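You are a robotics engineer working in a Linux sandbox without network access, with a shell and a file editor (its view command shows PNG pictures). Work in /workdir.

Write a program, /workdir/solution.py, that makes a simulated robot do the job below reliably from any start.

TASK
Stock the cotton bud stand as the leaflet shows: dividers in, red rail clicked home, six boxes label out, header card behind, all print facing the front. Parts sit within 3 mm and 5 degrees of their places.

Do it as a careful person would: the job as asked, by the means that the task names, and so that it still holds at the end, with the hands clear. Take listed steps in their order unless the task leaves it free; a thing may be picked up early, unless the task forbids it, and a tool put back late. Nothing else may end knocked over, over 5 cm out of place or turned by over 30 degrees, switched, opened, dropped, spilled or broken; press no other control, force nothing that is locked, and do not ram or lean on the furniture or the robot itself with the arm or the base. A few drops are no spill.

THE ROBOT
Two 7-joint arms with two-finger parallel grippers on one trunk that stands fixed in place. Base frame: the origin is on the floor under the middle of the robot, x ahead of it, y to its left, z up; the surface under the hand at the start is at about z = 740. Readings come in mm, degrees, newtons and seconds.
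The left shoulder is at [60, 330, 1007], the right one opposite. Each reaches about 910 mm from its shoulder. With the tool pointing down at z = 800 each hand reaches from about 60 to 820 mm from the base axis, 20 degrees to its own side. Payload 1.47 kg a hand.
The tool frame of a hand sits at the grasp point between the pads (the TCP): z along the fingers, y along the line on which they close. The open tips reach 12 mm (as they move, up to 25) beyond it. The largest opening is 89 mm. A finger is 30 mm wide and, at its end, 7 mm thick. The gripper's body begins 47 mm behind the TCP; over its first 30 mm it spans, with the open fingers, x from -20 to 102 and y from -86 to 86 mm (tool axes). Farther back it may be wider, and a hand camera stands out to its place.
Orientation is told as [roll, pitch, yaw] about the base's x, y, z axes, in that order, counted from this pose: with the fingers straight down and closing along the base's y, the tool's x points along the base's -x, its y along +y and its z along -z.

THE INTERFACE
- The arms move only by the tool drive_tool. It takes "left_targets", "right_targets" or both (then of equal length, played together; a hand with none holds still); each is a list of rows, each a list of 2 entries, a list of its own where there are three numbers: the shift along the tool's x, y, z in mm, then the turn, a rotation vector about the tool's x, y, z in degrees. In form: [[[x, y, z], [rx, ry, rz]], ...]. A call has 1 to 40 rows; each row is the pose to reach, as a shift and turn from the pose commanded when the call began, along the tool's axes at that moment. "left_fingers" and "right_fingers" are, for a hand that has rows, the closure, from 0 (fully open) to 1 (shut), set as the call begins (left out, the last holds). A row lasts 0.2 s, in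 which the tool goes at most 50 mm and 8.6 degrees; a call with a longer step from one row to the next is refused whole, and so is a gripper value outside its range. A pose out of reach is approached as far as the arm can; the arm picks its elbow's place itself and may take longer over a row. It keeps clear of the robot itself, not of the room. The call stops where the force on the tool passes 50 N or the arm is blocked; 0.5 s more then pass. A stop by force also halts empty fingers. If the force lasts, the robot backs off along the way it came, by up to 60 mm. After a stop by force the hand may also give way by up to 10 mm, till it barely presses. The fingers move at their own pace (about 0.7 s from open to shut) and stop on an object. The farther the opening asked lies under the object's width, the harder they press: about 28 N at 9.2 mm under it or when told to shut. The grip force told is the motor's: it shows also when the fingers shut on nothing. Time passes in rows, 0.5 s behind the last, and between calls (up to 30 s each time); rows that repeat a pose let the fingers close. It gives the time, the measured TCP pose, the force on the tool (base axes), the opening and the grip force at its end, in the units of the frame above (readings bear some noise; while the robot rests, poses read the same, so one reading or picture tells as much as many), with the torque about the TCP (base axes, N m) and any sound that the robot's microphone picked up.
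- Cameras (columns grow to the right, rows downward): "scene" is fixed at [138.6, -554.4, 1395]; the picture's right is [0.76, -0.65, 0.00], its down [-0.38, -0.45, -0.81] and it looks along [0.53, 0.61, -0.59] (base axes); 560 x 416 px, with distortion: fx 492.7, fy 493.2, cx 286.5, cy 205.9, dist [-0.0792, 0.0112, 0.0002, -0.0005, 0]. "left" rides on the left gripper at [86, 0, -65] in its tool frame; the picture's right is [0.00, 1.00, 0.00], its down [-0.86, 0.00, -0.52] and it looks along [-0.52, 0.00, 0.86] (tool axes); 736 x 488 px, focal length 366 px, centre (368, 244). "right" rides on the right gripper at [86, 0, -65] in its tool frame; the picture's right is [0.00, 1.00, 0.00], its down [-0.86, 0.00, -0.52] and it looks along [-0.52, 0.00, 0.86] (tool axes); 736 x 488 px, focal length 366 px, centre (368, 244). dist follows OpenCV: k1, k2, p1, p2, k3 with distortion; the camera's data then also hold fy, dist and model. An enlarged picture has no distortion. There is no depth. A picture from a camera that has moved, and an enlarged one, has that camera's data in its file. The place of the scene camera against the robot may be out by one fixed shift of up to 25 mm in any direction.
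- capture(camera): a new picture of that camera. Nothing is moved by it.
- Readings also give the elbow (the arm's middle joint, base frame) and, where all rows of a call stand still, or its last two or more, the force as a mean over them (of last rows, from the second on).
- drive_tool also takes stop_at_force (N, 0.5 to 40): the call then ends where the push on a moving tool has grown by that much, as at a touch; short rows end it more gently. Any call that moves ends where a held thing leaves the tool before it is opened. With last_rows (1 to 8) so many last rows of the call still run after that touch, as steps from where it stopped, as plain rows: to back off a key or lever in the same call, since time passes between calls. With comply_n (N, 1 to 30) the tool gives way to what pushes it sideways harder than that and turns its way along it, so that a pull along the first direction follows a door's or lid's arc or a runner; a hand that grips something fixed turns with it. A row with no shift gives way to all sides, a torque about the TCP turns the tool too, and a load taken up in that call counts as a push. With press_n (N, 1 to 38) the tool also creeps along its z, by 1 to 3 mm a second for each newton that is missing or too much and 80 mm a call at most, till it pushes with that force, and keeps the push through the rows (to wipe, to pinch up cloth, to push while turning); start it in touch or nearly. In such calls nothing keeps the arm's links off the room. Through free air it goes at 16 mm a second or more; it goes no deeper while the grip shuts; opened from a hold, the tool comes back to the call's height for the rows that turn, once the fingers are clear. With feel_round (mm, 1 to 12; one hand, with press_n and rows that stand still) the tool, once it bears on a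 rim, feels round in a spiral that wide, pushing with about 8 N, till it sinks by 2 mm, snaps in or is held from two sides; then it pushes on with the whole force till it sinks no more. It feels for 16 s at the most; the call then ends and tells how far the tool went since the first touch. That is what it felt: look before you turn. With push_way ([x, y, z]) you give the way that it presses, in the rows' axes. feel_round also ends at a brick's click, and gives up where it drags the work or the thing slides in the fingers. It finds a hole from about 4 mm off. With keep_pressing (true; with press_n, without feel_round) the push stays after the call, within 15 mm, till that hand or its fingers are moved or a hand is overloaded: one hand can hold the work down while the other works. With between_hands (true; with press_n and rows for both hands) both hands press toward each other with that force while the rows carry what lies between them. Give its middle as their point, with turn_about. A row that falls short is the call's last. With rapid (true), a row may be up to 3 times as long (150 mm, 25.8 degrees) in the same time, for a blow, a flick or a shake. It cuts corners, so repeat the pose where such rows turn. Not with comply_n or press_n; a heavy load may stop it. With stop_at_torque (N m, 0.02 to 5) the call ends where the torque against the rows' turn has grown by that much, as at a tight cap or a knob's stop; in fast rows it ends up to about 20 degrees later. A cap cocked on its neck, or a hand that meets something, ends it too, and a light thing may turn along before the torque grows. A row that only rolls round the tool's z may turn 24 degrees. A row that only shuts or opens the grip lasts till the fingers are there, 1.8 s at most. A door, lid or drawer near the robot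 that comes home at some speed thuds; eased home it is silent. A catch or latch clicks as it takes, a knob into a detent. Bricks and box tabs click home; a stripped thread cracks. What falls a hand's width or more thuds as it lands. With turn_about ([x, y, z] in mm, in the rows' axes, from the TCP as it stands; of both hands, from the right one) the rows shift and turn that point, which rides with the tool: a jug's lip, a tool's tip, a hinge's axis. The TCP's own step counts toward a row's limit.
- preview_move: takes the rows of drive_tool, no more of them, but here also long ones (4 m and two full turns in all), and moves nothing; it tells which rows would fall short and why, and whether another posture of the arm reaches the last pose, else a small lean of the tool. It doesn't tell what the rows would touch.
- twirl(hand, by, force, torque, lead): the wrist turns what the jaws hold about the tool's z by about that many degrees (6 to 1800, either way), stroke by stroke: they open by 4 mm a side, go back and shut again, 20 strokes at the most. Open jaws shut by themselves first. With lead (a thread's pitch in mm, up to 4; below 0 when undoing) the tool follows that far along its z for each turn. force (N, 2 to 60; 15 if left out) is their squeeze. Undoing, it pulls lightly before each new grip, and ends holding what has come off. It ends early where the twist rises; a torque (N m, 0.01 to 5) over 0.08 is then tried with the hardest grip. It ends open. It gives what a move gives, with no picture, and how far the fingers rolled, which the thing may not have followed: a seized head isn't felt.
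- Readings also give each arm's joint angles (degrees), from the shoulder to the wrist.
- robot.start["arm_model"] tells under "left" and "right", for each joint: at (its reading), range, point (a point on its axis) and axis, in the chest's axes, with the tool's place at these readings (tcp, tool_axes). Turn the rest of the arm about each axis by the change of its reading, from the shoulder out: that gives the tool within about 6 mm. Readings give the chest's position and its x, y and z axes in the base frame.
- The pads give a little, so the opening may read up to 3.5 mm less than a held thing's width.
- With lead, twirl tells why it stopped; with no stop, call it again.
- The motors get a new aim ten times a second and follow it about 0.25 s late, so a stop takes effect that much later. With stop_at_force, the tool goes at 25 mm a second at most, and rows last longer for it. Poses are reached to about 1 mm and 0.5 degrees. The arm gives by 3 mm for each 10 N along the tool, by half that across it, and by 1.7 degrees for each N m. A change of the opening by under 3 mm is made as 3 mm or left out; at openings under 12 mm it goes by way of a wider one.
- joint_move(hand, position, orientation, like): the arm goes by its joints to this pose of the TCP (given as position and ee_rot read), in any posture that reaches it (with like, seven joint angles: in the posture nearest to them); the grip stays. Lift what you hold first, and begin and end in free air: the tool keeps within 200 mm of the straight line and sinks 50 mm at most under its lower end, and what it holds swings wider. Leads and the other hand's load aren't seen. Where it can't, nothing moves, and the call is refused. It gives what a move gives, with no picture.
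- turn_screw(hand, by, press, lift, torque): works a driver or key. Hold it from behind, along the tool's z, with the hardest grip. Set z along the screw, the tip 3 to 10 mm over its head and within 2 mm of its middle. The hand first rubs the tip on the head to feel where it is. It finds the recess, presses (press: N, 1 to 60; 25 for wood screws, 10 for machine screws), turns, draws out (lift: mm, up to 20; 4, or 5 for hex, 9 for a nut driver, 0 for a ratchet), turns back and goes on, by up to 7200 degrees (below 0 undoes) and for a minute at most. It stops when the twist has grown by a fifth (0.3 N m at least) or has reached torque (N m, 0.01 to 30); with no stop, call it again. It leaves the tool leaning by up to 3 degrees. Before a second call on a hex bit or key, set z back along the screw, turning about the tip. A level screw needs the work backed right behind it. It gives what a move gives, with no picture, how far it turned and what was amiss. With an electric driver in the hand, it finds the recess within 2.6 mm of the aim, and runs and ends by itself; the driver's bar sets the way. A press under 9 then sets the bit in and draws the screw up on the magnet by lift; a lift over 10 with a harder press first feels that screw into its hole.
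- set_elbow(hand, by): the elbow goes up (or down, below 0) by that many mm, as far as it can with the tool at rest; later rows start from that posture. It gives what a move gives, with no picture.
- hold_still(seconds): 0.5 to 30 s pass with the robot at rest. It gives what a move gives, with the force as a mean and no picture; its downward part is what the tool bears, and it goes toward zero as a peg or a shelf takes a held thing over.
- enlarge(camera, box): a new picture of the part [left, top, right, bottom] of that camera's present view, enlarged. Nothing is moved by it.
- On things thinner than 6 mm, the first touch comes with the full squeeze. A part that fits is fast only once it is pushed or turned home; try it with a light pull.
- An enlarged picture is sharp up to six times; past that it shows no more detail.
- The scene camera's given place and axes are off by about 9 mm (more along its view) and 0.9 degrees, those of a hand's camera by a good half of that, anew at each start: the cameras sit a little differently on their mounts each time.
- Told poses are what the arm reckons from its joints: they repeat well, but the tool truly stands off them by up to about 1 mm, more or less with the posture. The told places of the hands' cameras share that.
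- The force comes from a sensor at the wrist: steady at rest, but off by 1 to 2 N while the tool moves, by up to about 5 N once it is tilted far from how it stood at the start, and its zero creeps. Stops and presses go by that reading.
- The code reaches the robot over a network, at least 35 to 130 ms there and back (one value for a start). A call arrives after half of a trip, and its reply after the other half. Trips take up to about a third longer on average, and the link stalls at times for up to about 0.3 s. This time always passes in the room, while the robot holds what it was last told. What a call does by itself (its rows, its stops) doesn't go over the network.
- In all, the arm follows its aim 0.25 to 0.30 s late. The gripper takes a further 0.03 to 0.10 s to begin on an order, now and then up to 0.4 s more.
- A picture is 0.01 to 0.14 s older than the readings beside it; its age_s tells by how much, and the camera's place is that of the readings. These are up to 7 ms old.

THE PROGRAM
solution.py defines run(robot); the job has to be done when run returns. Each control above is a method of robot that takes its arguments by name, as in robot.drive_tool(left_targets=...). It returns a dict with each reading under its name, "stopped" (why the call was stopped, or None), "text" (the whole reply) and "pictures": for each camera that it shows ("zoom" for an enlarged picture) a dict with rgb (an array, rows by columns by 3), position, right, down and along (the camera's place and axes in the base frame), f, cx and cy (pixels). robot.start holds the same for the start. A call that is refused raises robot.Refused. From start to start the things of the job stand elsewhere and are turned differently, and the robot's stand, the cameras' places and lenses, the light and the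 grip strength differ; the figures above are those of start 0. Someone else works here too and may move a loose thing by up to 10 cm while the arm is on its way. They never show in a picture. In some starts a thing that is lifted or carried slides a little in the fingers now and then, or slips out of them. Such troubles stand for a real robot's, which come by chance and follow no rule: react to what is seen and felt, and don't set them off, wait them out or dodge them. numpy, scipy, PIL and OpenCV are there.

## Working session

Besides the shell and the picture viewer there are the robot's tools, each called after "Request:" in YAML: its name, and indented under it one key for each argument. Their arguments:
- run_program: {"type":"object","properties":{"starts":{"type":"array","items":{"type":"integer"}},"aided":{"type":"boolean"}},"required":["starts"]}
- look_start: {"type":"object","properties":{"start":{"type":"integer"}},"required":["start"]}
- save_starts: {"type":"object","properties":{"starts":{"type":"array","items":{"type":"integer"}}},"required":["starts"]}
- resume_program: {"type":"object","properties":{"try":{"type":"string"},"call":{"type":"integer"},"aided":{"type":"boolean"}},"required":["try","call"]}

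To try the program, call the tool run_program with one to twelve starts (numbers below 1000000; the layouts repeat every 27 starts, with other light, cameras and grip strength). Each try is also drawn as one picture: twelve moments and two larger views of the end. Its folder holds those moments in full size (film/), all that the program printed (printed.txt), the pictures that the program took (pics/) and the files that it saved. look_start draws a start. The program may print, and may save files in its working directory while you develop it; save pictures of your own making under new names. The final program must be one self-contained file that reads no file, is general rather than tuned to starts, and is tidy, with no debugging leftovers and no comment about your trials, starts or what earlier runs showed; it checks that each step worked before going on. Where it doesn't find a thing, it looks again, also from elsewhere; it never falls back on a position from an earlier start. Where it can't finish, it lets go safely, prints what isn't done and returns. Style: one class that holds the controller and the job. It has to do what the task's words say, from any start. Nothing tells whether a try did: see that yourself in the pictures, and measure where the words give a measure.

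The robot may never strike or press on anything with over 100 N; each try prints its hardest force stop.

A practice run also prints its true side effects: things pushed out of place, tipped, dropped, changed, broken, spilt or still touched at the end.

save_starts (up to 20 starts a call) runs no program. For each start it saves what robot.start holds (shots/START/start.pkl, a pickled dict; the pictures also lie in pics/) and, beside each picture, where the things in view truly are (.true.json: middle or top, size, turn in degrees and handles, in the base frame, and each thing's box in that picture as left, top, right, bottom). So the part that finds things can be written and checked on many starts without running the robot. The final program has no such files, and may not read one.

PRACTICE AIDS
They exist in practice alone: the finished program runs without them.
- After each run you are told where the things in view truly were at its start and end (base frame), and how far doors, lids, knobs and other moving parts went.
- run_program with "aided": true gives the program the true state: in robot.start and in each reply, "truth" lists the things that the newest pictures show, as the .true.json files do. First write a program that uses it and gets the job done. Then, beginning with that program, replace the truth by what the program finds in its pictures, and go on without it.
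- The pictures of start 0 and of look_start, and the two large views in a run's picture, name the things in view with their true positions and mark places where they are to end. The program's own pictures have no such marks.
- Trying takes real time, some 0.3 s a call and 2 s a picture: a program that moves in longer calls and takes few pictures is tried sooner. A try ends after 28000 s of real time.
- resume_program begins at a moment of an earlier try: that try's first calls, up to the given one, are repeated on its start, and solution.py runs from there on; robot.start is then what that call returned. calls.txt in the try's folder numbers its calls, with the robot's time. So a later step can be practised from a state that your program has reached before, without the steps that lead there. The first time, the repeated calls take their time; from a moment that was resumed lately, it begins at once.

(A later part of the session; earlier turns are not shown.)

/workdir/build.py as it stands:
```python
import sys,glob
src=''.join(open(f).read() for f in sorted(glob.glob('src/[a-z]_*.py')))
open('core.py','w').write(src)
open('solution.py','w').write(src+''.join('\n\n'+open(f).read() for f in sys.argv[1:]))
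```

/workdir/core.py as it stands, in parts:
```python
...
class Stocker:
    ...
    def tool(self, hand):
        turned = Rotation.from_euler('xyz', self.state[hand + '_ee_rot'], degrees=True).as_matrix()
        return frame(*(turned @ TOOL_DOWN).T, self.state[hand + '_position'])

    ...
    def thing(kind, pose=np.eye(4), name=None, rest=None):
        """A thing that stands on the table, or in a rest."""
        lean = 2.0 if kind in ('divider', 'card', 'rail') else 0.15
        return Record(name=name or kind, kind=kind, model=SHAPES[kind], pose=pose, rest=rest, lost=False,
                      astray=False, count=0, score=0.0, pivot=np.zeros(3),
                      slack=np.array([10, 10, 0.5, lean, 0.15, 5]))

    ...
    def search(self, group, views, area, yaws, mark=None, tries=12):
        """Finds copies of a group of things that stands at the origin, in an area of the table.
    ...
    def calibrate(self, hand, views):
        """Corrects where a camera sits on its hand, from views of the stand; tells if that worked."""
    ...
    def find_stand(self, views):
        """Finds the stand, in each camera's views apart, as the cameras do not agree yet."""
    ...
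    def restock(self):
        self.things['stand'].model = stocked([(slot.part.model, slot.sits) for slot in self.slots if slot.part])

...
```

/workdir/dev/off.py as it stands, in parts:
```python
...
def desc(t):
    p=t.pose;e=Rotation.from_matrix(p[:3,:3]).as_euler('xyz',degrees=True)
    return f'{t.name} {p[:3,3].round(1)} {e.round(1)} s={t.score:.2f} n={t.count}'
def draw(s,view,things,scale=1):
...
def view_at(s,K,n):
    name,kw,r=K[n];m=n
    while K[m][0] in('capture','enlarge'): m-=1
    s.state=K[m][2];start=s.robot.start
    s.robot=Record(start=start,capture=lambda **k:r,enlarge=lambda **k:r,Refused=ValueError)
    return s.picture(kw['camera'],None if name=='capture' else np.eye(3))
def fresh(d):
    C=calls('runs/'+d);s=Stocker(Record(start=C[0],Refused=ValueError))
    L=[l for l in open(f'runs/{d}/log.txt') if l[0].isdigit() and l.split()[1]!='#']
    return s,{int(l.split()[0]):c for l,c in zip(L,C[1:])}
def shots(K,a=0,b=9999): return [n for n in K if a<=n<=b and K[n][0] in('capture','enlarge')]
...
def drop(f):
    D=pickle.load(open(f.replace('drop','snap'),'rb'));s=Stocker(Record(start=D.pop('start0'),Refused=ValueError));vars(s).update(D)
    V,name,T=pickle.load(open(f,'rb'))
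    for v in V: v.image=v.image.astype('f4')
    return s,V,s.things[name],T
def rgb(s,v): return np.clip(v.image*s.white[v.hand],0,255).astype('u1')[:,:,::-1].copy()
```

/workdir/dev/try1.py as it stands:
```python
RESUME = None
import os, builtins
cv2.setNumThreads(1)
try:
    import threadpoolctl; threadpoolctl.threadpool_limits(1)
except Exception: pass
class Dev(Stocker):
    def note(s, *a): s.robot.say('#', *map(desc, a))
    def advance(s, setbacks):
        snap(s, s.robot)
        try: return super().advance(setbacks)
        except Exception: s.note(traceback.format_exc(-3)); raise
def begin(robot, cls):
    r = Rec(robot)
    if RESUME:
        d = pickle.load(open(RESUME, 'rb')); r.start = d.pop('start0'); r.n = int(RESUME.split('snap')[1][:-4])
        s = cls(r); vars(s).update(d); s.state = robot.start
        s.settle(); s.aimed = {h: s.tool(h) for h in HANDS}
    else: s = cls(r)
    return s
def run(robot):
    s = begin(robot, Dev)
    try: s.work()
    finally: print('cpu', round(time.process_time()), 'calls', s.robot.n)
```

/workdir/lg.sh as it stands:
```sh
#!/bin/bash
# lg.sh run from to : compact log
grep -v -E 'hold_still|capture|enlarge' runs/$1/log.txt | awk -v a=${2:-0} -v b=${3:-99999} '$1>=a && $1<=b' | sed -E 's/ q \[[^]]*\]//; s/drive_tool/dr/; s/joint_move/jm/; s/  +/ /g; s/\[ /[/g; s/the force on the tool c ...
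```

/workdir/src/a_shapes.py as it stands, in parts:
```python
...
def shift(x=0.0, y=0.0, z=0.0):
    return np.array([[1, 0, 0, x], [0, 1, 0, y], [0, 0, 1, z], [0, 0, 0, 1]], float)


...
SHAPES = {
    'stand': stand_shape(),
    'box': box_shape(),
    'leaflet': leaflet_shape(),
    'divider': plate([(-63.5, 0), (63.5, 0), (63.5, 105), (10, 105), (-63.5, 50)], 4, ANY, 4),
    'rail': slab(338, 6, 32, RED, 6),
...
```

```bash
cd /workdir; export OMP_NUM_THREADS=1 OPENBLAS_NUM_THREADS=1
python - <<'E'
s=open('dev/off.py').read()
s=s.replace("    for v in V: v.image=v.image.astype('f4')\n","    for v in V: v.image=v.image.astype('f4')\n    for t in s.things.values(): t.model=SHAPES[t.kind]\n    for sl in s.slots:\n        if sl.part: sl.part.model=SHAPES[sl.part.kind]\n    s.restock()\n")
open('dev/off.py','w').write(s)
E
python build.py; time python t3.py 6 7 8 9 10 11 12 13 14 15 16 17 18 19 20 21 22 23 24 25 26 2>&1 | cut -c1-150
```

```text
6 right divider lines [288, 324, 278, 406, 277, 257] 12892 104 guesses 1310 416 t 1.8 1.0 0.8
     right divider [ 510.8 -264.3  741.4] [-89.8  -0.   -2.2] s=0.91 n=949 rank 0 err 1.8 away 93
     right divider [ 510.8 -264.2  741.2] [ 88.9   0.1 177.8] s=0.57 n=848 rank 4 err 2.3 away 96
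     right divider [ 514.7 -159.4  741.7] [90.1  0.  -2.2] s=0.54 n=867 rank 9 err 1.9 away 94
7 left divider lines [392, 439, 390, 420, 335, 395] 18325 77 guesses 106 53 t 2.2 0.6 0.8
     left divider [635.6 209.8 752.8] [ 89.1 -10.7   5.1] s=0.88 n=966 rank 0 err 2.4 away 90
     left divider [635.6 209.8 752.8] [ 89.2 -10.7   5.1] s=0.88 n=966 rank 8 err 2.4 away 90
     left divider [635.6 209.9 752.4] [ -88.8   10.6 -174.8] s=0.58 n=853 rank 9 err 2.3 away 94
  displaced rail rest [568.9  95.1 739.2] [  0.1  -0.1 -74.1] s=0.46 n=563
8 rail lines [314, 369, 387, 372, 350, 426] 18569 114 guesses 744 208 t 2.2 0.9 0.9
     rail [615.6  95.3 748.9] [ 77.8  -0.2 -74.6] s=0.76 n=978 rank 0 err 2.9 away 77
     rail [585.4  87.  755.6] [102.2   0.2 105.4] s=0.76 n=978 rank 1 err 2.9 away 77
     rail [615.6  95.3 748.9] [-77.8   0.2 105.4] s=0.76 n=978 rank 2 err 2.9 away 77
9 box 1 lines [398, 383, 345, 454, 378, 352] 21632 108 guesses 902 362 t 2.3 1.9 1.1
     box 1 [578.1 231.5 752.3] [-17.5  -6.4 -95.2] s=0.90 n=1555 rank 0 err 0.6 away 84
     box 1 [578.  231.5 752. ] [17.5  6.4 84.8] s=0.68 n=1556 rank 10 err 0.5 away 85
     box 1 [578.  231.5 752. ] [17.5  6.4 84.8] s=0.68 n=1556 rank 37 err 0.5 away 84
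10 box 2 lines [427, 422, 400, 424, 445, 437] 21986 107 guesses 966 276 t 2.8 1.9 1.1
     box 2 [811.2 316.4 761. ] [-90.3  -0.2  -3.6] s=0.92 n=1123 rank 0 err 0.7 away 129
     box 2 [811.2 316.2 760.8] [ 90.    0.3 176.4] s=0.76 n=1122 rank 2 err 0.6 away 129
     box 2 [815.4 380.4 761.8] [91.7 -0.4 -3.9] s=0.58 n=1294 rank 5 err 11.5 away 118
11 box 4 lines [319, 362, 343, 369, 312, 303] 16853 111 guesses 1340 719 t 2.0 1.9 1.1
     box 4 [ 645.1 -181.   740.3] [  0.    0.1 -74.8] s=0.84 n=1491 rank 0 err 0.3 away 1
     box 4 [ 645.4 -180.9  815.9] [179.2   0.6 105.4] s=0.66 n=1035 rank 16 err 1.0 away 0
     box 4 [ 645.6 -180.8  815.8] [-179.9   -0.5  -74.6] s=0.65 n=1006 rank 9 err 0.7 away 1
  displaced box 1 [580.5 230.8 750.6] [-15.2  -6.8 -94.5] s=0.42 n=1278
12 box 6 lines [387, 405, 391, 402, 374, 375] 24025 160 guesses 1826 919 t 2.5 1.8 1.0
     box 6 [661.1 212.6 789.7] [  -0.   -36.9 -163.1] s=0.85 n=1537 rank 0 err 0.9 away 35
     box 6 [597.  238.7 823.7] [162.2  -7.5 -94.3] s=0.68 n=874 rank 9 err 1.1 away 111
     box 6 [660.9 212.6 789.5] [-0.1 36.8 16.8] s=0.65 n=1557 rank 7 err 0.8 away 35
13 box 5 lines [299, 347, 381, 332, 320, 273] 19667 128 guesses 1178 485 t 1.9 1.7 0.9
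     box 5 [525.9 -44.8 740.2] [ -0.    0.1 -17.5] s=0.95 n=1374 rank 0 err 0.8 away 73
     box 5 [572.6 231.8 753. ] [-18.3  -7.1 -94.8] s=0.93 n=1186 rank 2 err 0.4 away 222
     box 5 [525.1 -45.7 741.5] [ -0.1   0.1 -17.5] s=0.78 n=1374 rank 36 err 2.3 away 73
14 box 3 lines [319, 367, 387, 372, 337, 356] 16314 94 guesses 116 25 t 2.0 0.9 1.0
     box 3 [ 728.8 -178.5  781.5] [-90.2  -1.3 -79.5] s=0.32 n=1280 rank 0 err 36.1 away 47
     box 3 [ 732.3 -179.   768.9] [-88.6  -1.4 -77.4] s=0.32 n=1292 rank 2 err 40.1 away 49
     box 3 [ 732.8 -178.   767.8] [ 88.4   1.3 101.5] s=0.31 n=1293 rank 5 err 40.9 away 50
15 right divider lines [381, 383, 412, 428, 368, 375] 18399 108 guesses 486 180 t 2.3 0.7 0.7
     right divider [612.5 -19.2 759.4] [-90.5   2.1 165.6] s=0.89 n=805 rank 0 err 2.6 away 111
     right divider [612.5 -19.2 759.4] [-90.5   2.1 165.6] s=0.89 n=805 rank 10 err 2.6 away 111
     right divider [612.5 -19.2 759.4] [-90.5   2.1 165.6] s=0.89 n=805 rank 13 err 2.6 away 111
  displaced box 1 [683.6 233.6 740.1] [ -0.1  -0.1 -84.4] s=0.41 n=1346
16 left divider lines [307, 377, 358, 390, 293, 276] 12996 94 guesses 306 111 t 1.8 0.7 0.8
     left divider [670.5 228.4 818.1] [87.7 -0.  16.7] s=0.91 n=948 rank 0 err 1.8 away 12
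     left divider [670.5 228.4 818.2] [87.7 -0.  16.7] s=0.91 n=948 rank 5 err 1.8 away 12
     left divider [670.5 228.4 818.2] [87.7 -0.  16.7] s=0.91 n=948 rank 7 err 1.8 away 12
17 rail lines [349, 429, 356, 368, 334, 359] 19070 119 guesses 696 216 t 2.1 0.9 0.9
     rail [594.3 -40.1 763.3] [ 92.9  -0.5 -93.6] s=0.81 n=971 rank 0 err 0.6 away 52
     rail [562.4 -38.1 761.7] [87.1  0.5 86.4] s=0.81 n=971 rank 1 err 0.6 away 52
     rail [594.3 -40.1 763.3] [-92.9   0.5  86.4] s=0.81 n=971 rank 2 err 0.6 away 52
  displaced box 5 [607.3 215.5 740.1] [ 0.  -0.1 87.9] s=0.58 n=305
18 box 6 lines [314, 364, 312, 382, 286, 272] 14835 97 guesses 910 340 t 2.0 1.8 1.1
     box 6 [ 570.1 -330.5  740.7] [ -0.1  -0.  -90.2] s=0.87 n=1374 rank 0 err 0.9 away 27
     box 6 [ 570.6 -330.3  742.3] [ -0.1   0.4 -90.3] s=0.65 n=1379 rank 17 err 2.4 away 27
     box 6 [ 570.1 -330.6  740.4] [ 0.2  0.1 89.8] s=0.63 n=1374 rank 13 err 0.6 away 27
19 box 2 lines [279, 314, 312, 305, 277, 223] 15989 84 guesses 2262 788 t 1.6 1.9 1.1
     box 2 [448.7 160.3 761.9] [ 90.2   0.1 -84.9] s=0.87 n=1286 rank 0 err 0.7 away 144
     box 2 [448.9 160.4 761.6] [-90.1   0.1  95.1] s=0.72 n=1280 rank 7 err 0.6 away 144
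     box 2 [449.9 150.1 762.3] [ 90.3   0.3 -85. ] s=0.65 n=1297 rank 11 err 10.3 away 144
20 box 3 lines [357, 381, 359, 340, 368, 343] 17548 84 guesses 212 93 t 2.2 1.2 1.1
     box 3 [ 703.9 -264.9  817.8] [ 178.     0.3 -171.7] s=0.64 n=882 rank 0 err 1.8 away 14
     box 3 [ 703.8 -264.8  817.7] [-177.9   -0.3    8.5] s=0.61 n=891 rank 1 err 1.8 away 13
     box 3 [ 704.8 -271.5  817.9] [-178.2   -0.1    8.3] s=0.54 n=914 rank 8 err 6.7 away 20
  displaced box 3 [ 703.5 -264.6  818. ] [ 178.1    0.6 -171.8] s=0.60 n=745
21 box 4 lines [278, 320, 286, 360, 266, 258] 15830 77 guesses 814 282 t 1.7 1.9 1.2
     box 4 [ 498.1 -239.2  750.9] [-10.4  -5.8 133. ] s=0.67 n=1579 rank 18 err 2.2 away 42
     box 4 [ 493.6 -253.7  824.6] [-169.     5.4  -46.6] s=0.63 n=1133 rank 4 err 2.2 away 41
     box 4 [ 493.6 -253.8  824.6] [168.9  -5.6 133.4] s=0.63 n=1132 rank 0 err 2.3 away 41
22 box 3 lines [287, 361, 319, 310, 260, 243] 15170 75 guesses 632 361 t 1.8 1.7 1.0
     box 3 [672.  365.8 741.4] [ -1.   -0.1 -82.1] s=0.78 n=1169 rank 7 err 2.0 away 35
     box 3 [672.5 366.1 816. ] [178.9   0.1 -82. ] s=0.70 n=778 rank 0 err 2.2 away 35
     box 3 [672.5 366.  816.3] [179.3   0.  -82. ] s=0.67 n=779 rank 3 err 2.0 away 35
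23 box 1 lines [306, 341, 330, 348, 303, 248] 15920 82 guesses 234 76 t 1.7 1.1 0.9
     box 1 [421.3 281.5 775.8] [ 100.3   -0.1 -112.9] s=0.84 n=821 rank 0 err 1.6 away 210
     box 1 [421.3 281.6 775.7] [-100.3    0.    67.2] s=0.73 n=838 rank 2 err 1.5 away 210
     box 1 [410.3 254.9 776.3] [-100.2   -0.4   67. ] s=0.54 n=847 rank 4 err 29.1 away 216
24 box 2 lines [441, 494, 450, 418, 408, 396] 22571 107 guesses 2292 966 t 2.9 1.9 1.2
     box 2 [ 735.5 -188.3  763.2] [  91.     0.  -100.7] s=0.73 n=1146 rank 0 err 3.3 away 26
     box 2 [ 734.  -196.8  763.2] [  91.    -0.1 -100.8] s=0.65 n=1127 rank 2 err 11.3 away 35
     box 2 [ 646.  -169.4  760. ] [88.9 -0.  79. ] s=0.62 n=1089 rank 4 err 16.8 away 33
  displaced box 2 [ 734.1 -188.7  760. ] [  88.9   -0.4 -100.5] s=0.52 n=1632
25 box 5 lines [367, 397, 384, 422, 414, 406] 18584 146 guesses 2882 1059 t 2.4 1.8 1.3
     box 5 [ 569.8 -155.3  761.8] [-90.6  -0.3 -92.7] s=0.87 n=1210 rank 0 err 1.7 away 94
     box 5 [ 747.7 -190.9  761.8] [  90.6   -0.3 -100.3] s=0.82 n=1605 rank 3 err 1.4 away 167
     box 5 [ 748.6 -193.1  759.1] [  90.    -0.6 -100.5] s=0.78 n=1603 rank 21 err 3.7 away 170
  displaced stand [653.6 116.6 740.2] [ -0.1   0.1 -88.2] s=0.50 n=4962
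26 card lines [378, 353, 382, 393, 404, 379] 18192 162 guesses 2432 1040 t 2.2 0.7 0.7
     card [493.3 122.8 741.8] [-55.1   0.  -81.8] s=0.70 n=506 rank 0 err 1.6 away 137
     card [647.5 144.8 850.6] [-124.9   -0.    98.2] s=0.70 n=506 rank 1 err 1.6 away 137
     card [493.3 122.8 741.8] [55.1 -0.  98.2] s=0.70 n=506 rank 2 err 1.6 away 137
real	1m48.177s
user	1m45.210s
sys	0m1.757s
```

```bash
cd /workdir; python - <<'E'
import cv2,numpy as np
cv2.imwrite('/tmp/m.png',np.vstack([cv2.imread(f'/tmp/d{i}.png') for i in (14,20,21,26)]))
E
```

```text
(no output)
```

View /tmp/m.png

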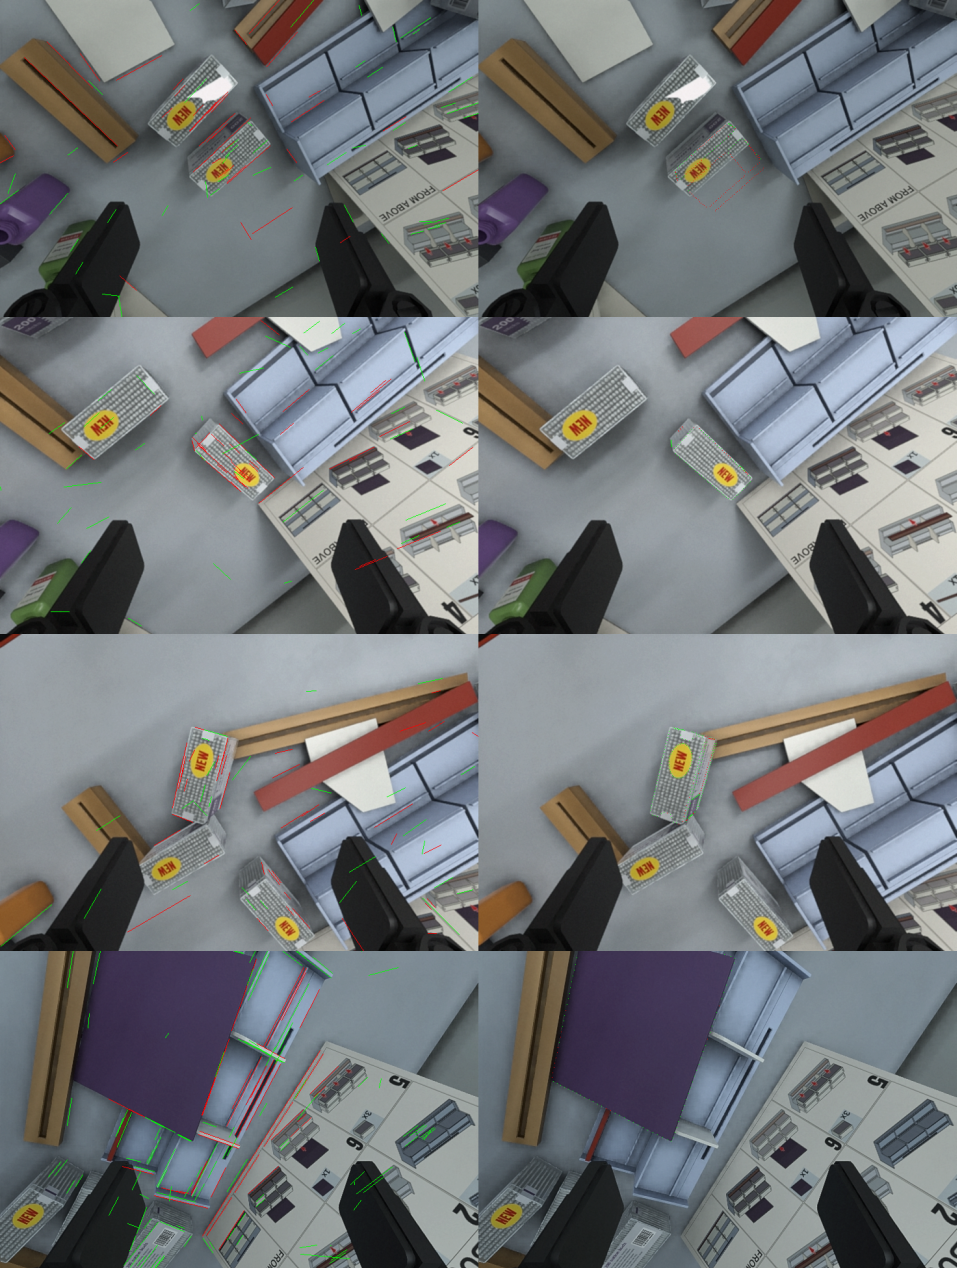

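```bash
cd /workdir; python build.py dev/rec.py dev/try1.py; grep -n "^RESUME" solution.py
```

```text
1701:RESUME = None
```

Request:
run_program:
  starts: [11,12,13,15,18,22,33,48]
  aided: true

```text
start 11: the program ran to its end; ended at 718 s after 400 calls; force stops 0; side effects: none; picture: runs/032_start11/film.png
truly, at the start (base frame, mm): cotton bud stand middle [700.0, 94.0, 780.0], turned -89.0 degrees; lane divider middle [727.0, 478.0, 798.0], turned -3.0 degrees; lane divider middle [725.0, -326.0, 798.0], turned -16.0 degrees; header card middle [729.0, 519.0, 841.0], turned -3.0 degrees; new bud box middle [450.0, 272.0, 778.0], turned -94.0 degrees; new bud box middle [625.0, 356.0, 778.0], turned 96.0 degrees; new bud box middle [770.0, 352.0, 778.0], turned -86.0 degrees; new bud box middle [416.0, -131.0, 778.0], turned 75.0 degrees; new bud box middle [599.0, -180.0, 778.0], turned -75.0 degrees; new bud box middle [785.0, -187.0, 778.0], turned -21.0 degrees; price rail middle [534.0, 111.0, 761.0], turned -96.0 degrees; rail rest middle [534.0, 111.0, 747.0], turned -96.0 degrees
truly, at the end (base frame, mm): cotton bud stand middle [692.0, 92.0, 780.0], turned -86.0 degrees; lane divider middle [687.0, 150.0, 799.0], turned 4.0 degrees; lane divider middle [693.0, 35.0, 799.0], turned 4.0 degrees; header card middle [763.0, 98.0, 871.0], turned -86.0 degrees; new bud box middle [717.0, 94.0, 844.0], turned -86.0 degrees; new bud box middle [710.0, 209.0, 844.0], turned -86.0 degrees; new bud box middle [639.0, 205.0, 796.0], turned -86.0 degrees; new bud box middle [647.0, 89.0, 796.0], turned -87.0 degrees; new bud box middle [723.0, -21.0, 844.0], turned -87.0 degrees; new bud box middle [654.0, -25.0,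 796.0], turned -86.0 degrees; price rail middle [622.0, 88.0, 762.0], turned -86.0 degrees; card rest middle [728.0, 496.0, 755.0], turned -3.0 degrees; rail rest middle [534.0, 111.0, 747.0], turned -96.0 degrees; wild fig tester middle [605.0, -425.0, 792.0], turned -78.0 degrees; almond tester middle [520.0, -435.0, 792.0], turned -10.0 degrees; divider rest middle [725.0, -327.0, 755.0], turned -16.0 degrees
The stand is stocked.
cpu 86 calls 400

start 12: the program ran to its end; ended at 754 s after 402 calls; force stops 0; side effects: none; picture: runs/032_start12/film.png
truly, at the start (base frame, mm): cotton bud stand middle [643.0, 145.0, 780.0], turned -96.0 degrees; lane divider middle [607.0, 525.0, 798.0], turned 1.0 degrees; lane divider middle [712.0, -262.0, 798.0], turned 1.0 degrees; header card middle [606.0, 565.0, 841.0], turned 1.0 degrees; new bud box middle [544.0, 424.0, 778.0], turned -81.0 degrees; new bud box middle [635.0, 432.0, 778.0], turned 90.0 degrees; new bud box middle [719.0, 420.0, 778.0], turned -80.0 degrees; new bud box middle [509.0, -119.0, 778.0], turned 76.0 degrees; new bud box middle [614.0, -157.0, 778.0], turned -89.0 degrees; new bud box middle [777.0, -115.0, 778.0], turned -84.0 degrees; price rail middle [460.0, 141.0, 761.0], turned -94.0 degrees; almond tester middle [520.0, -385.0, 792.0], turned -10.0 degrees; large wash carton middle [400.0, 828.0, 807.0], turned -96.0 degrees; price card middle [290.0, 830.0, 776.0], turned -180.0 degrees; wild fig tester middle [605.0, -375.0, 792.0], turned -78.0 degrees; price card rest middle [290.0, 830.0, 751.0], turned -180.0 degrees
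truly, at the end (base frame, mm): cotton bud stand middle [643.0, 145.0, 780.0], turned -96.0 degrees; lane divider middle [647.0, 202.0, 799.0], turned -6.0 degrees; lane divider middle [636.0, 88.0, 799.0], turned -5.0 degrees; header card middle [715.0, 139.0, 871.0], turned -95.0 degrees; new bud box middle [679.0, 258.0, 844.0], turned -96.0 degrees; new bud box middle [657.0, 28.0, 844.0], turned -96.0 degrees; new bud box middle [668.0, 143.0, 844.0], turned -95.0 degrees; new bud box middle [610.0, 263.0, 796.0], turned -96.0 degrees; new bud box middle [600.0, 150.0, 796.0], turned -95.0 degrees; new bud box middle [589.0, 37.0, 796.0], turned -96.0 degrees; price rail middle [574.0, 152.0, 762.0], turned -96.0 degrees; card rest middle [607.0, 543.0, 755.0], turned 1.0 degrees; almond tester middle [520.0, -385.0, 792.0], turned -10.0 degrees; rail rest middle [460.0, 141.0, 747.0], turned -94.0 degrees; wild fig tester middle [605.0, -375.0, 792.0], turned -78.0 degrees; divider rest middle [712.0, -262.0, 755.0], turned 1.0 degrees
The stand is stocked.
cpu 122 calls 402

start 13: the program ran to its end; ended at 745 s after 435 calls; force stops 0; side effects: none; picture: runs/032_start13/film.png
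truly, at the start (base frame, mm): cotton bud stand middle [681.0, 16.0, 780.0], turned -90.0 degrees; lane divider middle [576.0, 372.0, 798.0], turned -10.0 degrees; lane divider middle [591.0, -419.0, 798.0], turned 18.0 degrees; header card middle [583.0, 412.0, 841.0], turned -10.0 degrees; new bud box middle [410.0, 158.0, 778.0], turned -75.0 degrees; new bud box middle [601.0, 262.0, 778.0], turned 98.0 degrees; new bud box middle [754.0, 303.0, 778.0], turned -109.0 degrees; new bud box middle [438.0, -286.0, 778.0], turned 9.0 degrees; new bud box middle [608.0, -270.0, 778.0], turned -101.0 degrees; new bud box middle [763.0, -283.0, 778.0], turned -111.0 degrees; price rail middle [516.0, -31.0, 761.0], turned -86.0 degrees; rail rest middle [516.0, -31.0, 747.0], turned -86.0 degrees; divider rest middle [591.0, -419.0, 755.0], turned 18.0 degrees; almond tester middle [520.0, -535.0, 792.0], turned -10.0 degrees; card rest middle [580.0, 392.0, 755.0], turned -10.0 degrees; wild fig tester middle [605.0, -525.0, 792.0], turned -78.0 degrees
truly, at the end (base frame, mm): cotton bud stand middle [677.0, 15.0, 780.0], turned -88.0 degrees; lane divider middle [674.0, 72.0, 799.0], turned 2.0 degrees; lane divider middle [676.0, -42.0, 798.0], turned 2.0 degrees; header card middle [746.0, 17.0, 871.0], turned -88.0 degrees; new bud box middle [702.0, 16.0, 844.0], turned -88.0 degrees; new bud box middle [628.0, 129.0, 796.0], turned -88.0 degrees; new bud box middle [698.0, 131.0, 844.0], turned -88.0 degrees; new bud box middle [635.0, -100.0, 796.0], turned -88.0 degrees; new bud box middle [634.0, 15.0, 796.0], turned -88.0 degrees; new bud box middle [704.0, -98.0, 844.0], turned -88.0 degrees; price rail middle [607.0, 13.0, 762.0], turned -88.0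 degrees; card rest middle [580.0, 390.0, 755.0], turned -10.0 degrees; divider rest middle [590.0, -418.0, 755.0], turned 18.0 degrees; rail rest middle [516.0, -31.0, 747.0], turned -85.0 degrees; almond tester middle [520.0, -535.0, 792.0], turned -10.0 degrees; wild fig tester middle [605.0, -525.0, 792.0], turned -78.0 degrees
The stand is stocked.
cpu 90 calls 435

start 15: the program ran to its end; ended at 851 s after 444 calls; force stops 0; side effects: none; picture: runs/032_start15/film.png
truly, at the start (base frame, mm): cotton bud stand middle [739.0, -6.0, 780.0], turned -94.0 degrees; lane divider middle [674.0, 416.0, 798.0], turned -19.0 degrees; lane divider middle [696.0, -410.0, 798.0], turned -5.0 degrees; header card middle [687.0, 455.0, 841.0], turned -19.0 degrees; new bud box middle [447.0, 241.0, 778.0], turned -88.0 degrees; new bud box middle [581.0, 288.0, 778.0], turned 84.0 degrees; new bud box middle [687.0, 275.0, 778.0], turned -123.0 degrees; new bud box middle [538.0, -301.0, 778.0], turned 105.0 degrees; new bud box middle [646.0, -306.0, 778.0], turned -94.0 degrees; new bud box middle [741.0, -288.0, 778.0], turned -78.0 degrees; price rail middle [535.0, 13.0, 761.0], turned -81.0 degrees; card rest middle [681.0, 435.0, 755.0], turned -19.0 degrees; almond ticket middle [530.0, -685.0, 771.0], turned -90.0 degrees; almond tester middle [570.0, -535.0, 792.0], turned -10.0 degrees; wild fig ticket middle [530.0, -760.0, 771.0], turned -90.0 degrees; rail rest middle [535.0, 13.0, 747.0], turned -81.0 degrees
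truly, at the end (base frame, mm): cotton bud stand middle [702.0, -12.0, 780.0], turned -81.0 degrees; lane divider middle [693.0, 45.0, 799.0], turned 8.0 degrees; lane divider middle [709.0, -69.0, 799.0], turned 9.0 degrees; header card middle [775.0, -2.0, 871.0], turned -81.0 degrees; new bud box middle [727.0, -9.0, 844.0], turned -81.0 degrees; new bud box middle [659.0, -19.0, 796.0], turned -81.0 degrees; new bud box middle [709.0, 106.0, 844.0], turned -81.0 degrees; new bud box middle [743.0, -122.0, 844.0], turned -81.0 degrees; new bud box middle [640.0, 95.0, 796.0], turned -81.0 degrees; new bud box middle [676.0, -132.0, 796.0], turned -81.0 degrees; price rail middle [633.0, -23.0, 762.0], turned -81.0 degrees; divider rest middle [696.0, -409.0, 755.0], turned -5.0 degrees; card rest middle [680.0, 433.0, 755.0], turned -19.0 degrees; almond tester middle [570.0, -535.0, 792.0], turned -10.0 degrees; wild fig tester middle [655.0, -525.0, 792.0], turned -78.0 degrees; rail rest middle [535.0, 13.0, 747.0], turned -81.0 degrees
Setback: the box 3 is not where it was.
The stand is stocked.
cpu 169 calls 444

start 18: the program ran to its end; ended at 163 s after 103 calls; force stops 0; side effects: none; picture: runs/032_start18/film.png
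truly, at the start (base frame, mm): cotton bud stand middle [672.0, 44.0, 780.0], turned -89.0 degrees; lane divider middle [687.0, 461.0, 798.0], turned 11.0 degrees; lane divider middle [716.0, -351.0, 798.0], turned -20.0 degrees; header card middle [679.0, 500.0, 841.0], turned 11.0 degrees; new bud box middle [470.0, 319.0, 778.0], turned -103.0 degrees; new bud box middle [562.0, 306.0, 778.0], turned 100.0 degrees; new bud box middle [813.0, 284.0, 778.0], turned -90.0 degrees; new bud box middle [456.0, -219.0, 778.0], turned 99.0 degrees; new bud box middle [587.0, -232.0, 778.0], turned -89.0 degrees; new bud box middle [711.0, -213.0, 778.0], turned -84.0 degrees; price rail middle [516.0, 39.0, 761.0], turned -99.0 degrees; rail rest middle [516.0, 39.0, 747.0], turned -99.0 degrees; almond tester middle [520.0, -485.0, 792.0], turned -10.0 degrees; divider rest middle [716.0, -351.0, 755.0], turned -20.0 degrees; wild fig tester middle [605.0, -475.0, 792.0], turned -78.0 degrees
truly, at the end (base frame, mm): cotton bud stand middle [672.0, 44.0, 780.0], turned -89.0 degrees; lane divider middle [687.0, 461.0, 798.0], turned 11.0 degrees; lane divider middle [716.0, -351.0, 798.0], turned -20.0 degrees; header card middle [679.0, 500.0, 841.0], turned 11.0 degrees; new bud box middle [470.0, 319.0, 778.0], turned -103.0 degrees; new bud box middle [562.0, 306.0, 778.0], turned 100.0 degrees; new bud box middle [813.0, 284.0, 778.0], turned -90.0 degrees; new bud box middle [456.0, -219.0, 778.0], turned 99.0 degrees; new bud box middle [587.0, -232.0, 778.0], turned -89.0 degrees; new bud box middle [711.0, -213.0, 778.0], turned -84.0 degrees; price rail middle [516.0, 39.0, 761.0], turned -99.0 degrees; card rest middle [683.0, 480.0, 755.0], turned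 11.0 degrees; almond tester middle [520.0, -485.0, 792.0], turned -10.0 degrees; wild fig tester middle [605.0, -475.0, 792.0], turned -78.0 degrees; rail rest middle [516.0, 39.0, 747.0], turned -99.0 degrees; divider rest middle [716.0, -351.0, 755.0], turned -20.0 degrees
Setback: not all boxes are to be seen.
Setback: not all boxes are to be seen.
Setback: not all boxes are to be seen.
Setback: not all boxes are to be seen.
Setback: the leaflet is not to be seen.
Not done: divider, divider, rail, box, box, box, box, box, box, card
cpu 36 calls 103

start 22: the program ran to its end; ended at 733 s after 414 calls; force stops 0; side effects: none; picture: runs/032_start22/film.png
truly, at the start (base frame, mm): cotton bud stand middle [689.0, 96.0, 780.0], turned -87.0 degrees; lane divider middle [735.0, 458.0, 798.0], turned 2.0 degrees; lane divider middle [737.0, -277.0, 798.0], turned 6.0 degrees; header card middle [733.0, 499.0, 841.0], turned 2.0 degrees; new bud box middle [434.0, 284.0, 778.0], turned 82.0 degrees; new bud box middle [668.0, 351.0, 778.0], turned 99.0 degrees; new bud box middle [772.0, 360.0, 778.0], turned -91.0 degrees; new bud box middle [557.0, -161.0, 778.0], turned 79.0 degrees; new bud box middle [640.0, -166.0, 778.0], turned -75.0 degrees; new bud box middle [794.0, -161.0, 778.0], turned -63.0 degrees; price rail middle [526.0, 96.0, 761.0], turned -84.0 degrees; wild fig ticket middle [530.0, -660.0, 771.0], turned -90.0 degrees; almond ticket middle [530.0, -585.0, 771.0], turned -90.0 degrees; ticket rest middle [530.0, -660.0, 751.0], turned -90.0 degrees; tester stand middle [645.0, -660.0, 757.0], turned -90.0 degrees; almond tester middle [570.0, -435.0, 792.0], turned -10.0 degrees
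truly, at the end (base frame, mm): cotton bud stand middle [689.0, 96.0, 780.0], turned -87.0 degrees; lane divider middle [684.0, 153.0, 799.0], turned 3.0 degrees; lane divider middle [691.0, 39.0, 799.0], turned 3.0 degrees; header card middle [763.0, 99.0, 871.0], turned -87.0 degrees; new bud box middle [714.0, 98.0, 844.0], turned -86.0 degrees; new bud box middle [708.0, 212.0, 844.0], turned -87.0 degrees; new bud box middle [637.0, 209.0, 796.0], turned -87.0 degrees; new bud box middle [644.0, 93.0, 796.0], turned -87.0 degrees; new bud box middle [719.0, -18.0, 844.0], turned -87.0 degrees; new bud box middle [652.0, -21.0, 796.0], turned -87.0 degrees; price rail middle [619.0, 92.0, 762.0], turned -87.0 degrees; card rest middle [734.0, 476.0, 755.0], turned 3.0 degrees; divider rest middle [737.0, -277.0, 755.0], turned 5.0 degrees; almond tester middle [570.0, -435.0, 792.0], turned -10.0 degrees; rail rest middle [526.0, 96.0, 747.0], turned -84.0 degrees; wild fig tester middle [655.0, -425.0, 792.0], turned -78.0 degrees
The stand is stocked.
cpu 87 calls 414

start 33: the program ran to its end; ended at 753 s after 399 calls; force stops 0; side effects: bs header is still touched; picture: runs/032_start33/film.png
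truly, at the start (base frame, mm): cotton bud stand middle [656.0, 108.0, 780.0], turned -97.0 degrees; lane divider middle [524.0, 493.0, 798.0], turned 13.0 degrees; lane divider middle [484.0, -268.0, 798.0], turned 10.0 degrees; header card middle [514.0, 533.0, 841.0], turned 13.0 degrees; new bud box middle [438.0, 358.0, 778.0], turned -96.0 degrees; new bud box middle [521.0, 367.0, 778.0], turned 97.0 degrees; new bud box middle [832.0, 336.0, 778.0], turned -93.0 degrees; new bud box middle [461.0, -156.0, 778.0], turned -162.0 degrees; new bud box middle [615.0, -173.0, 778.0], turned -93.0 degrees; new bud box middle [713.0, -176.0, 778.0], turned 129.0 degrees; price rail middle [494.0, 82.0, 761.0], turned -83.0 degrees; divider rest middle [484.0, -268.0, 755.0], turned 10.0 degrees; rail rest middle [494.0, 82.0, 747.0], turned -83.0 degrees; almond tester middle [520.0, -435.0, 792.0], turned -10.0 degrees; wild fig tester middle [605.0, -425.0, 792.0], turned -78.0 degrees; card rest middle [519.0, 513.0, 755.0], turned 13.0 degrees
truly, at the end (base frame, mm): cotton bud stand middle [653.0, 107.0, 780.0], turned -96.0 degrees; lane divider middle [656.0, 164.0, 799.0], turned -6.0 degrees; lane divider middle [645.0, 50.0, 799.0], turned -6.0 degrees; header card middle [722.0, 99.0, 907.0], turned -96.0 degrees; new bud box middle [678.0, 105.0, 844.0], turned -96.0 degrees; new bud box middle [689.0, 219.0, 844.0], turned -96.0 degrees; new bud box middle [598.0, -3.0, 796.0], turned -96.0 degrees; new bud box middle [666.0, -10.0, 844.0], turned -96.0 degrees; new bud box middle [608.0, 112.0, 796.0], turned -96.0 degrees; new bud box middle [620.0, 225.0, 796.0], turned -96.0 degrees; price rail middle [583.0, 114.0, 762.0], turned -96.0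 degrees; leaflet middle [897.0, 19.0, 873.0], turned -88.0 degrees; rail rest middle [494.0, 82.0, 747.0], turned -83.0 degrees; divider rest middle [484.0, -268.0, 755.0], turned 10.0 degrees; almond tester middle [520.0, -435.0, 792.0], turned -10.0 degrees; wild fig tester middle [605.0, -425.0, 792.0], turned -78.0 degrees
Setback: the card cannot be brought to its place as it is held.
Setback: the card cannot be brought to its place as it is held.
Setback: the card cannot be brought to its place as it is held.
Setback: the card cannot be brought to its place as it is held.
Setback: the card cannot be brought to its place as it is held.
Not done: card
cpu 155 calls 399

start 48: the program ran to its end; ended at 747 s after 435 calls; force stops 0; side effects: none; picture: runs/032_start48/film.png
truly, at the start (base frame, mm): cotton bud stand middle [706.0, -38.0, 780.0], turned -88.0 degrees; lane divider middle [686.0, 338.0, 798.0], turned -7.0 degrees; lane divider middle [503.0, -418.0, 798.0], turned 4.0 degrees; header card middle [691.0, 378.0, 841.0], turned -7.0 degrees; new bud box middle [495.0, 214.0, 778.0], turned -74.0 degrees; new bud box middle [608.0, 210.0, 778.0], turned 90.0 degrees; new bud box middle [683.0, 233.0, 778.0], turned -84.0 degrees; new bud box middle [438.0, -299.0, 778.0], turned 83.0 degrees; new bud box middle [619.0, -322.0, 778.0], turned -90.0 degrees; new bud box middle [722.0, -283.0, 778.0], turned 37.0 degrees; price rail middle [529.0, -37.0, 761.0], turned -107.0 degrees; divider rest middle [503.0, -418.0, 755.0], turned 4.0 degrees; wild fig tester middle [605.0, -575.0, 792.0], turned -78.0 degrees; almond tester middle [520.0, -585.0, 792.0], turned -10.0 degrees; rail rest middle [529.0, -37.0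, 747.0], turned -107.0 degrees; olive leaf tester middle [690.0, -585.0, 792.0], turned -110.0 degrees
truly, at the end (base frame, mm): cotton bud stand middle [701.0, -39.0, 780.0], turned -86.0 degrees; lane divider middle [697.0, 18.0, 799.0], turned 3.0 degrees; lane divider middle [703.0, -97.0, 799.0], turned 4.0 degrees; header card middle [770.0, -35.0, 871.0], turned -86.0 degrees; new bud box middle [658.0, -42.0, 796.0], turned -87.0 degrees; new bud box middle [651.0, 73.0, 796.0], turned -86.0 degrees; new bud box middle [719.0, 77.0, 844.0], turned -87.0 degrees; new bud box middle [663.0, -157.0, 796.0], turned -86.0 degrees; new bud box middle [725.0, -38.0, 844.0], turned -86.0 degrees; new bud box middle [733.0, -153.0, 844.0], turned -87.0 degrees; price rail middle [631.0, -44.0, 762.0], turned -86.0 degrees; divider rest middle [503.0, -418.0, 755.0], turned 4.0 degrees; card rest middle [688.0, 355.0, 755.0], turned -7.0 degrees; wild fig tester middle [605.0, -575.0, 792.0], turned -78.0 degrees; rail rest middle [529.0, -37.0, 747.0], turned -107.0 degrees; almond tester middle [520.0, -585.0, 792.0], turned -10.0 degrees
Setback: not all boxes are to be seen.
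The stand is stocked.
cpu 98 calls 435
```

```bash
cd /workdir; W=200 ./lg.sh 032_start33 | grep -n '#' | tail -42 | head -24 | cut -c1-230;  W=170 ./lg.sh 032_start33 372 392 | grep -v '#' | cut -c1-170
```

```text
199:232 # check [box 1 [688.8 218.6 807.1] [-0.3 -0.2 -96. ] s=0.85 n=331] [0.29 0.04 0.8 -0.47 -0.15 -0.16]
200:232 # plan box 4 right 1.19 42 43 [22.29 0. 57.44 0. 180. 0. ]
207:240 # close look [box 4 [461. -155.9 740.6] [0.1 -0. -162.5] s=0.94 n=153]
215:250 # stand 14 [stand [652.8 107.3 739.9] [0.2 -0.1 -95.8] s=0.86 n=1252] [-0.05 0.38 -0.2 -0.02 -0.01 -0.01]
216:250 # measured [stand [652.8 107.4 739.8] [0.2 -0.1 -95.8] s=0.98 n=2970] [box 4 [664.7 -10.1 874.6] [0. -0.3 -96.1] s=0.89 n=311] [0.33 -0.23 0.48 -0.09 -0.26 -0.05]
222:255 # stopped 0.83 [0.37 0.04 0.72 -0.32 -0.28 -0.23]
225:260 # stand 14 [stand [652.8 107.4 739.5] [0.1 -0. -95.8] s=0.85 n=1280] [-0.4 0.42 0.07 0.02 0.05 -0.02]
226:260 # check [box 4 [665.8 -9.6 806.6] [-0.1 -0.3 -96.1] s=0.90 n=341] [0.22 -0.02 0.93 -0.31 -0.26 -0.28]
227:260 # plan box 6 right 3.99 26 43 [4.46 0. 73.44 0. 180. 0. ]
232:266 # close look [box 6 [614.4 -172.2 740.8] [-0.1 0. -93.1] s=0.92 n=161]
240:276 # stand 14 [stand [652.5 107.4 739.8] [0.2 -0.1 -95.8] s=0.83 n=1302] [-0.35 -0.06 -0.23 -0.03 0.03 -0.04]
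241:276 # measured [stand [652.5 107.8 739.9] [0.2 -0.1 -95.7] s=0.98 n=2970] [box 6 [610.5 112.1 861.6] [10. 0. -95.8] s=0.85 n=333] [-0.35 -0.28 0.25 -0.21 -0.08 -0.07]
250:284 # stopped 1.26 [-0.21 1.05 5.03 10.19 -0.02 -0.04]
253:289 # stand 14 [stand [652.5 107.3 739.8] [0.2 -0.2 -95.8] s=0.76 n=1351] [-0.4 0.2 -0.19 0.01 0.03 -0.09]
254:289 # check [box 6 [607. 111.8 758.9] [-0.3 -0.4 -95.8] s=0.86 n=343] [0.47 -1.91 1.01 -0.38 -0.28 -0.08]
255:289 # plan box 5 right 5.41 26 43 [4.73 0. 73.51 0. -158. 0. ]
260:295 # close look [box 5 [712.6 -176.2 740.6] [0. 0. 129.4] s=0.91 n=120]
268:305 # stand 14 [stand [652.8 107.6 740. ] [0.3 -0.1 -95.8] s=0.81 n=956] [-0.24 0.21 -0.29 -0.02 0.01 -0. ]
269:305 # measured [stand [652.7 107.6 740. ] [0.3 -0.1 -95.8] s=0.98 n=2970] [box 5 [621.1 225.8 861.8] [9.8 -0.7 -96. ] s=0.81 n=288] [0.8 -0.3 0.42 -0.15 -0.52 -0.01]
278:313 # stopped 1.61 [-0.78 0.69 5.39 10.21 0.06 -0.01]
281:318 # stand 14 [stand [652.1 107.4 740.1] [0.3 -0.1 -95.9] s=0.72 n=919] [-0.42 0.26 -0.45 0.02 -0.04 0.05]
282:318 # check [box 5 [619.8 225.1 759.1] [-0.1 -0. -95.9] s=0.76 n=353] [1.35 -0.34 1.15 -0.24 0.03 -0.01]
283:318 # plan box 2 left 5.16 42 43 [0. 0. 57.44 0. 180. 0. ]
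291:327 # close look [box 2 [831.8 335.8 740.7] [-0.1 -0.1 -93.1] s=0.91 n=216]
372 jm right t 704.7 [541.6, -78.7, 981.3] [-13.7, 0.0, 152.3] F [0.0, 0.0, -0.3] w 77.3 0.1 
373 jm right t 707.3 [502.4, -140.6, 1075.1] [11.1, -25.2, 42.2] F [0.4, 0.0, -0.6] w 77.3 0.0 
374 dr right t 708.7 [502.4, -140.5, 1075.0] [11.1, -25.1, 42.2] F [0.1, 0.0, -0.5] w 88.8 0.0 
375 dr left t 710.4 [500.2, 361.5, 1076.5] [-20.0, -22.7, -32.5] F [-0.4, -1.5, -0.2] w 24.1 0.1 
376 jm left t 712.6 [536.5, 452.0, 1022.6] [25.4, -7.1, -101.0] F [-0.4, -1.7, -0.9] w 24.1 0.0 
377 jm left t 714.9 [533.0, 533.7, 1004.1] [0.3, 37.3, -166.5] F [-0.5, -1.7, -1.2] w 24.1 0.0 
378 dr left t 715.9 [532.8, 533.9, 988.0] [0.4, 37.2, -166.4] F [-0.5, -1.8, -1.1] w 24.1 0.0 
381 dr left t 717.9 [531.4, 533.6, 987.4] [-0.1, 37.6, -166.7] F [-0.5, -1.7, -1.1] w 24.1 0.2 
382 dr left t 721.9 [569.5, 542.6, 937.6] [-0.1, 37.6, -166.7] F [-0.4, -1.8, -1.0] w 24.1 0.1 
383 dr left t 723.5 [569.3, 543.0, 937.5] [-0.4, 37.6, -166.9] F [-0.5, -1.0, -0.8] w 3.9 26.0 
384 dr left t 725.5 [569.2, 543.0, 968.9] [-0.1, 37.6, -166.7] F [-0.4, -1.8, -1.6] w 3.9 25.5 
385 dr left t 727.9 [604.9, 520.6, 1032.8] [-0.1, 37.5, -166.7] F [-0.6, -1.5, -1.5] w 3.9 25.9 
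386 dr left t 732.8 [689.9, 142.7, 1105.8] [-13.4, 23.8, 79.4] F [-0.3, -1.6, -1.1] w 3.9 25.1 
387 dr left t 734.2 [687.0, 112.7, 1073.7] [-13.3, 23.7, 79.4] F [-0.6, -1.1, -0.8] w 3.9 25.4 
391 dr left t 737.2 [687.7, 113.5, 1073.9] [-13.0, 24.7, 79.5] F [-0.8, -1.7, -0.5] w 3.9 26.0 
392 dr left t 742.6 [723.0, 109.5, 985.8] [0.2, 25.2, 84.3] F [-0.5, -1.1, 0.1] w 3.9 26.0 
```

```bash
cd /workdir; export OMP_NUM_THREADS=1 OPENBLAS_NUM_THREADS=1; ls runs/032_start18/; cat > t.py <<'E'
from dev.off import *
run=sys.argv[1]
s,K=fresh(run);N=shots(K);print(N)
V=[view_at(s,K,n) for n in N[:12]]
s.find_stand(V[:4])
for h,W in (('left',V[4:8]),('right',V[8:12])): print(s.calibrate(h,W))
V=V[:4]
for v in V: v.camera=v.tool@s.mount[v.hand]
out=s.search([s.thing('box', shift(-20))], V, ((360, 960), (-560, 740)), np.arange(0, 360, 12), (76, 4), 30)
for b, in out[:22]: print(desc(b))
cv2.imwrite('/tmp/m.png',np.vstack([np.hstack([draw(s,v,[b for b, in out[:12]]) for v in V[k:k+2]]) for k in (0,2)]))
E
python t.py 032_start18
```

```text
calls.pkl
calls.txt
film
film.png
log.txt
pics
printed.txt
snap0.pkl
snap48.pkl
snap63.pkl
snap76.pkl
snap89.pkl
solution.py
[4, 7, 10, 13, 16, 19, 24, 28, 34, 37, 41, 45, 52, 55, 59, 62, 66, 69, 72, 75, 79, 82, 85, 88, 92, 95, 98, 101]
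True
True
box [ 586.3 -232.4  739.9] [ -0.2  -0.  -89.2] s=0.86 n=592
box [561.9 305.8 740.1] [  0.1  -0.  100.5] s=0.84 n=394
box [469.6 318.5 739.8] [  -0.     0.  -102.6] s=0.83 n=398
box [ 711.  -213.7  739.9] [ -0.2  -0.  -84.4] s=0.83 n=780
box [812.5 284.3 739.9] [ -0.1  -0.  -90.3] s=0.83 n=759
box [561.2 305.8 740. ] [  0.1  -0.  100.3] s=0.77 n=389
box [ 455.8 -219.4  740.2] [-0.  -0.  99.3] s=0.77 n=503
box [ 455.9 -219.3  740.2] [-0.   0.  98.9] s=0.70 n=489
box [ 586.9 -272.5  740.2] [ 0.2 -0.  91.1] s=0.60 n=528
box [554.7 345.2 740.1] [ -0.1  -0.  -79.7] s=0.56 n=364
box [ 586.4 -244.5  739.7] [ -0.1  -0.  -89.4] s=0.54 n=580
box [ 449.6 -180.5  740.1] [  0.1  -0.1 -81. ] s=0.53 n=486
box [ 714.9 -253.7  740. ] [ 0.1  0.  95.6] s=0.52 n=792
box [812.1 243.9 740. ] [ 0.2  0.  89.8] s=0.48 n=779
box [558.4 324.  740.2] [  0.1   0.  100.4] s=0.47 n=385
box [ 454.3 -197.4  739.9] [ -0.1   0.  -84.6] s=0.38 n=418
box [ 743.1 -238.2  739.7] [   0.     0.  -168.4] s=0.32 n=734
box [353.1 711.  740. ] [-0.   0.  -1.2] s=0.31 n=113
box [ 798.1 -581.9  740. ] [ 0.   0.  95.6] s=0.29 n=498
box [829.9 117.5 740.1] [ 0.   0.  73.8] s=0.29 n=790
box [553.2 170.6 740. ] [  0.   0. -99.] s=0.28 n=468
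box [501.4 672.1 739.8] [  -0.     0.  -179.9] s=0.22 n=328
```

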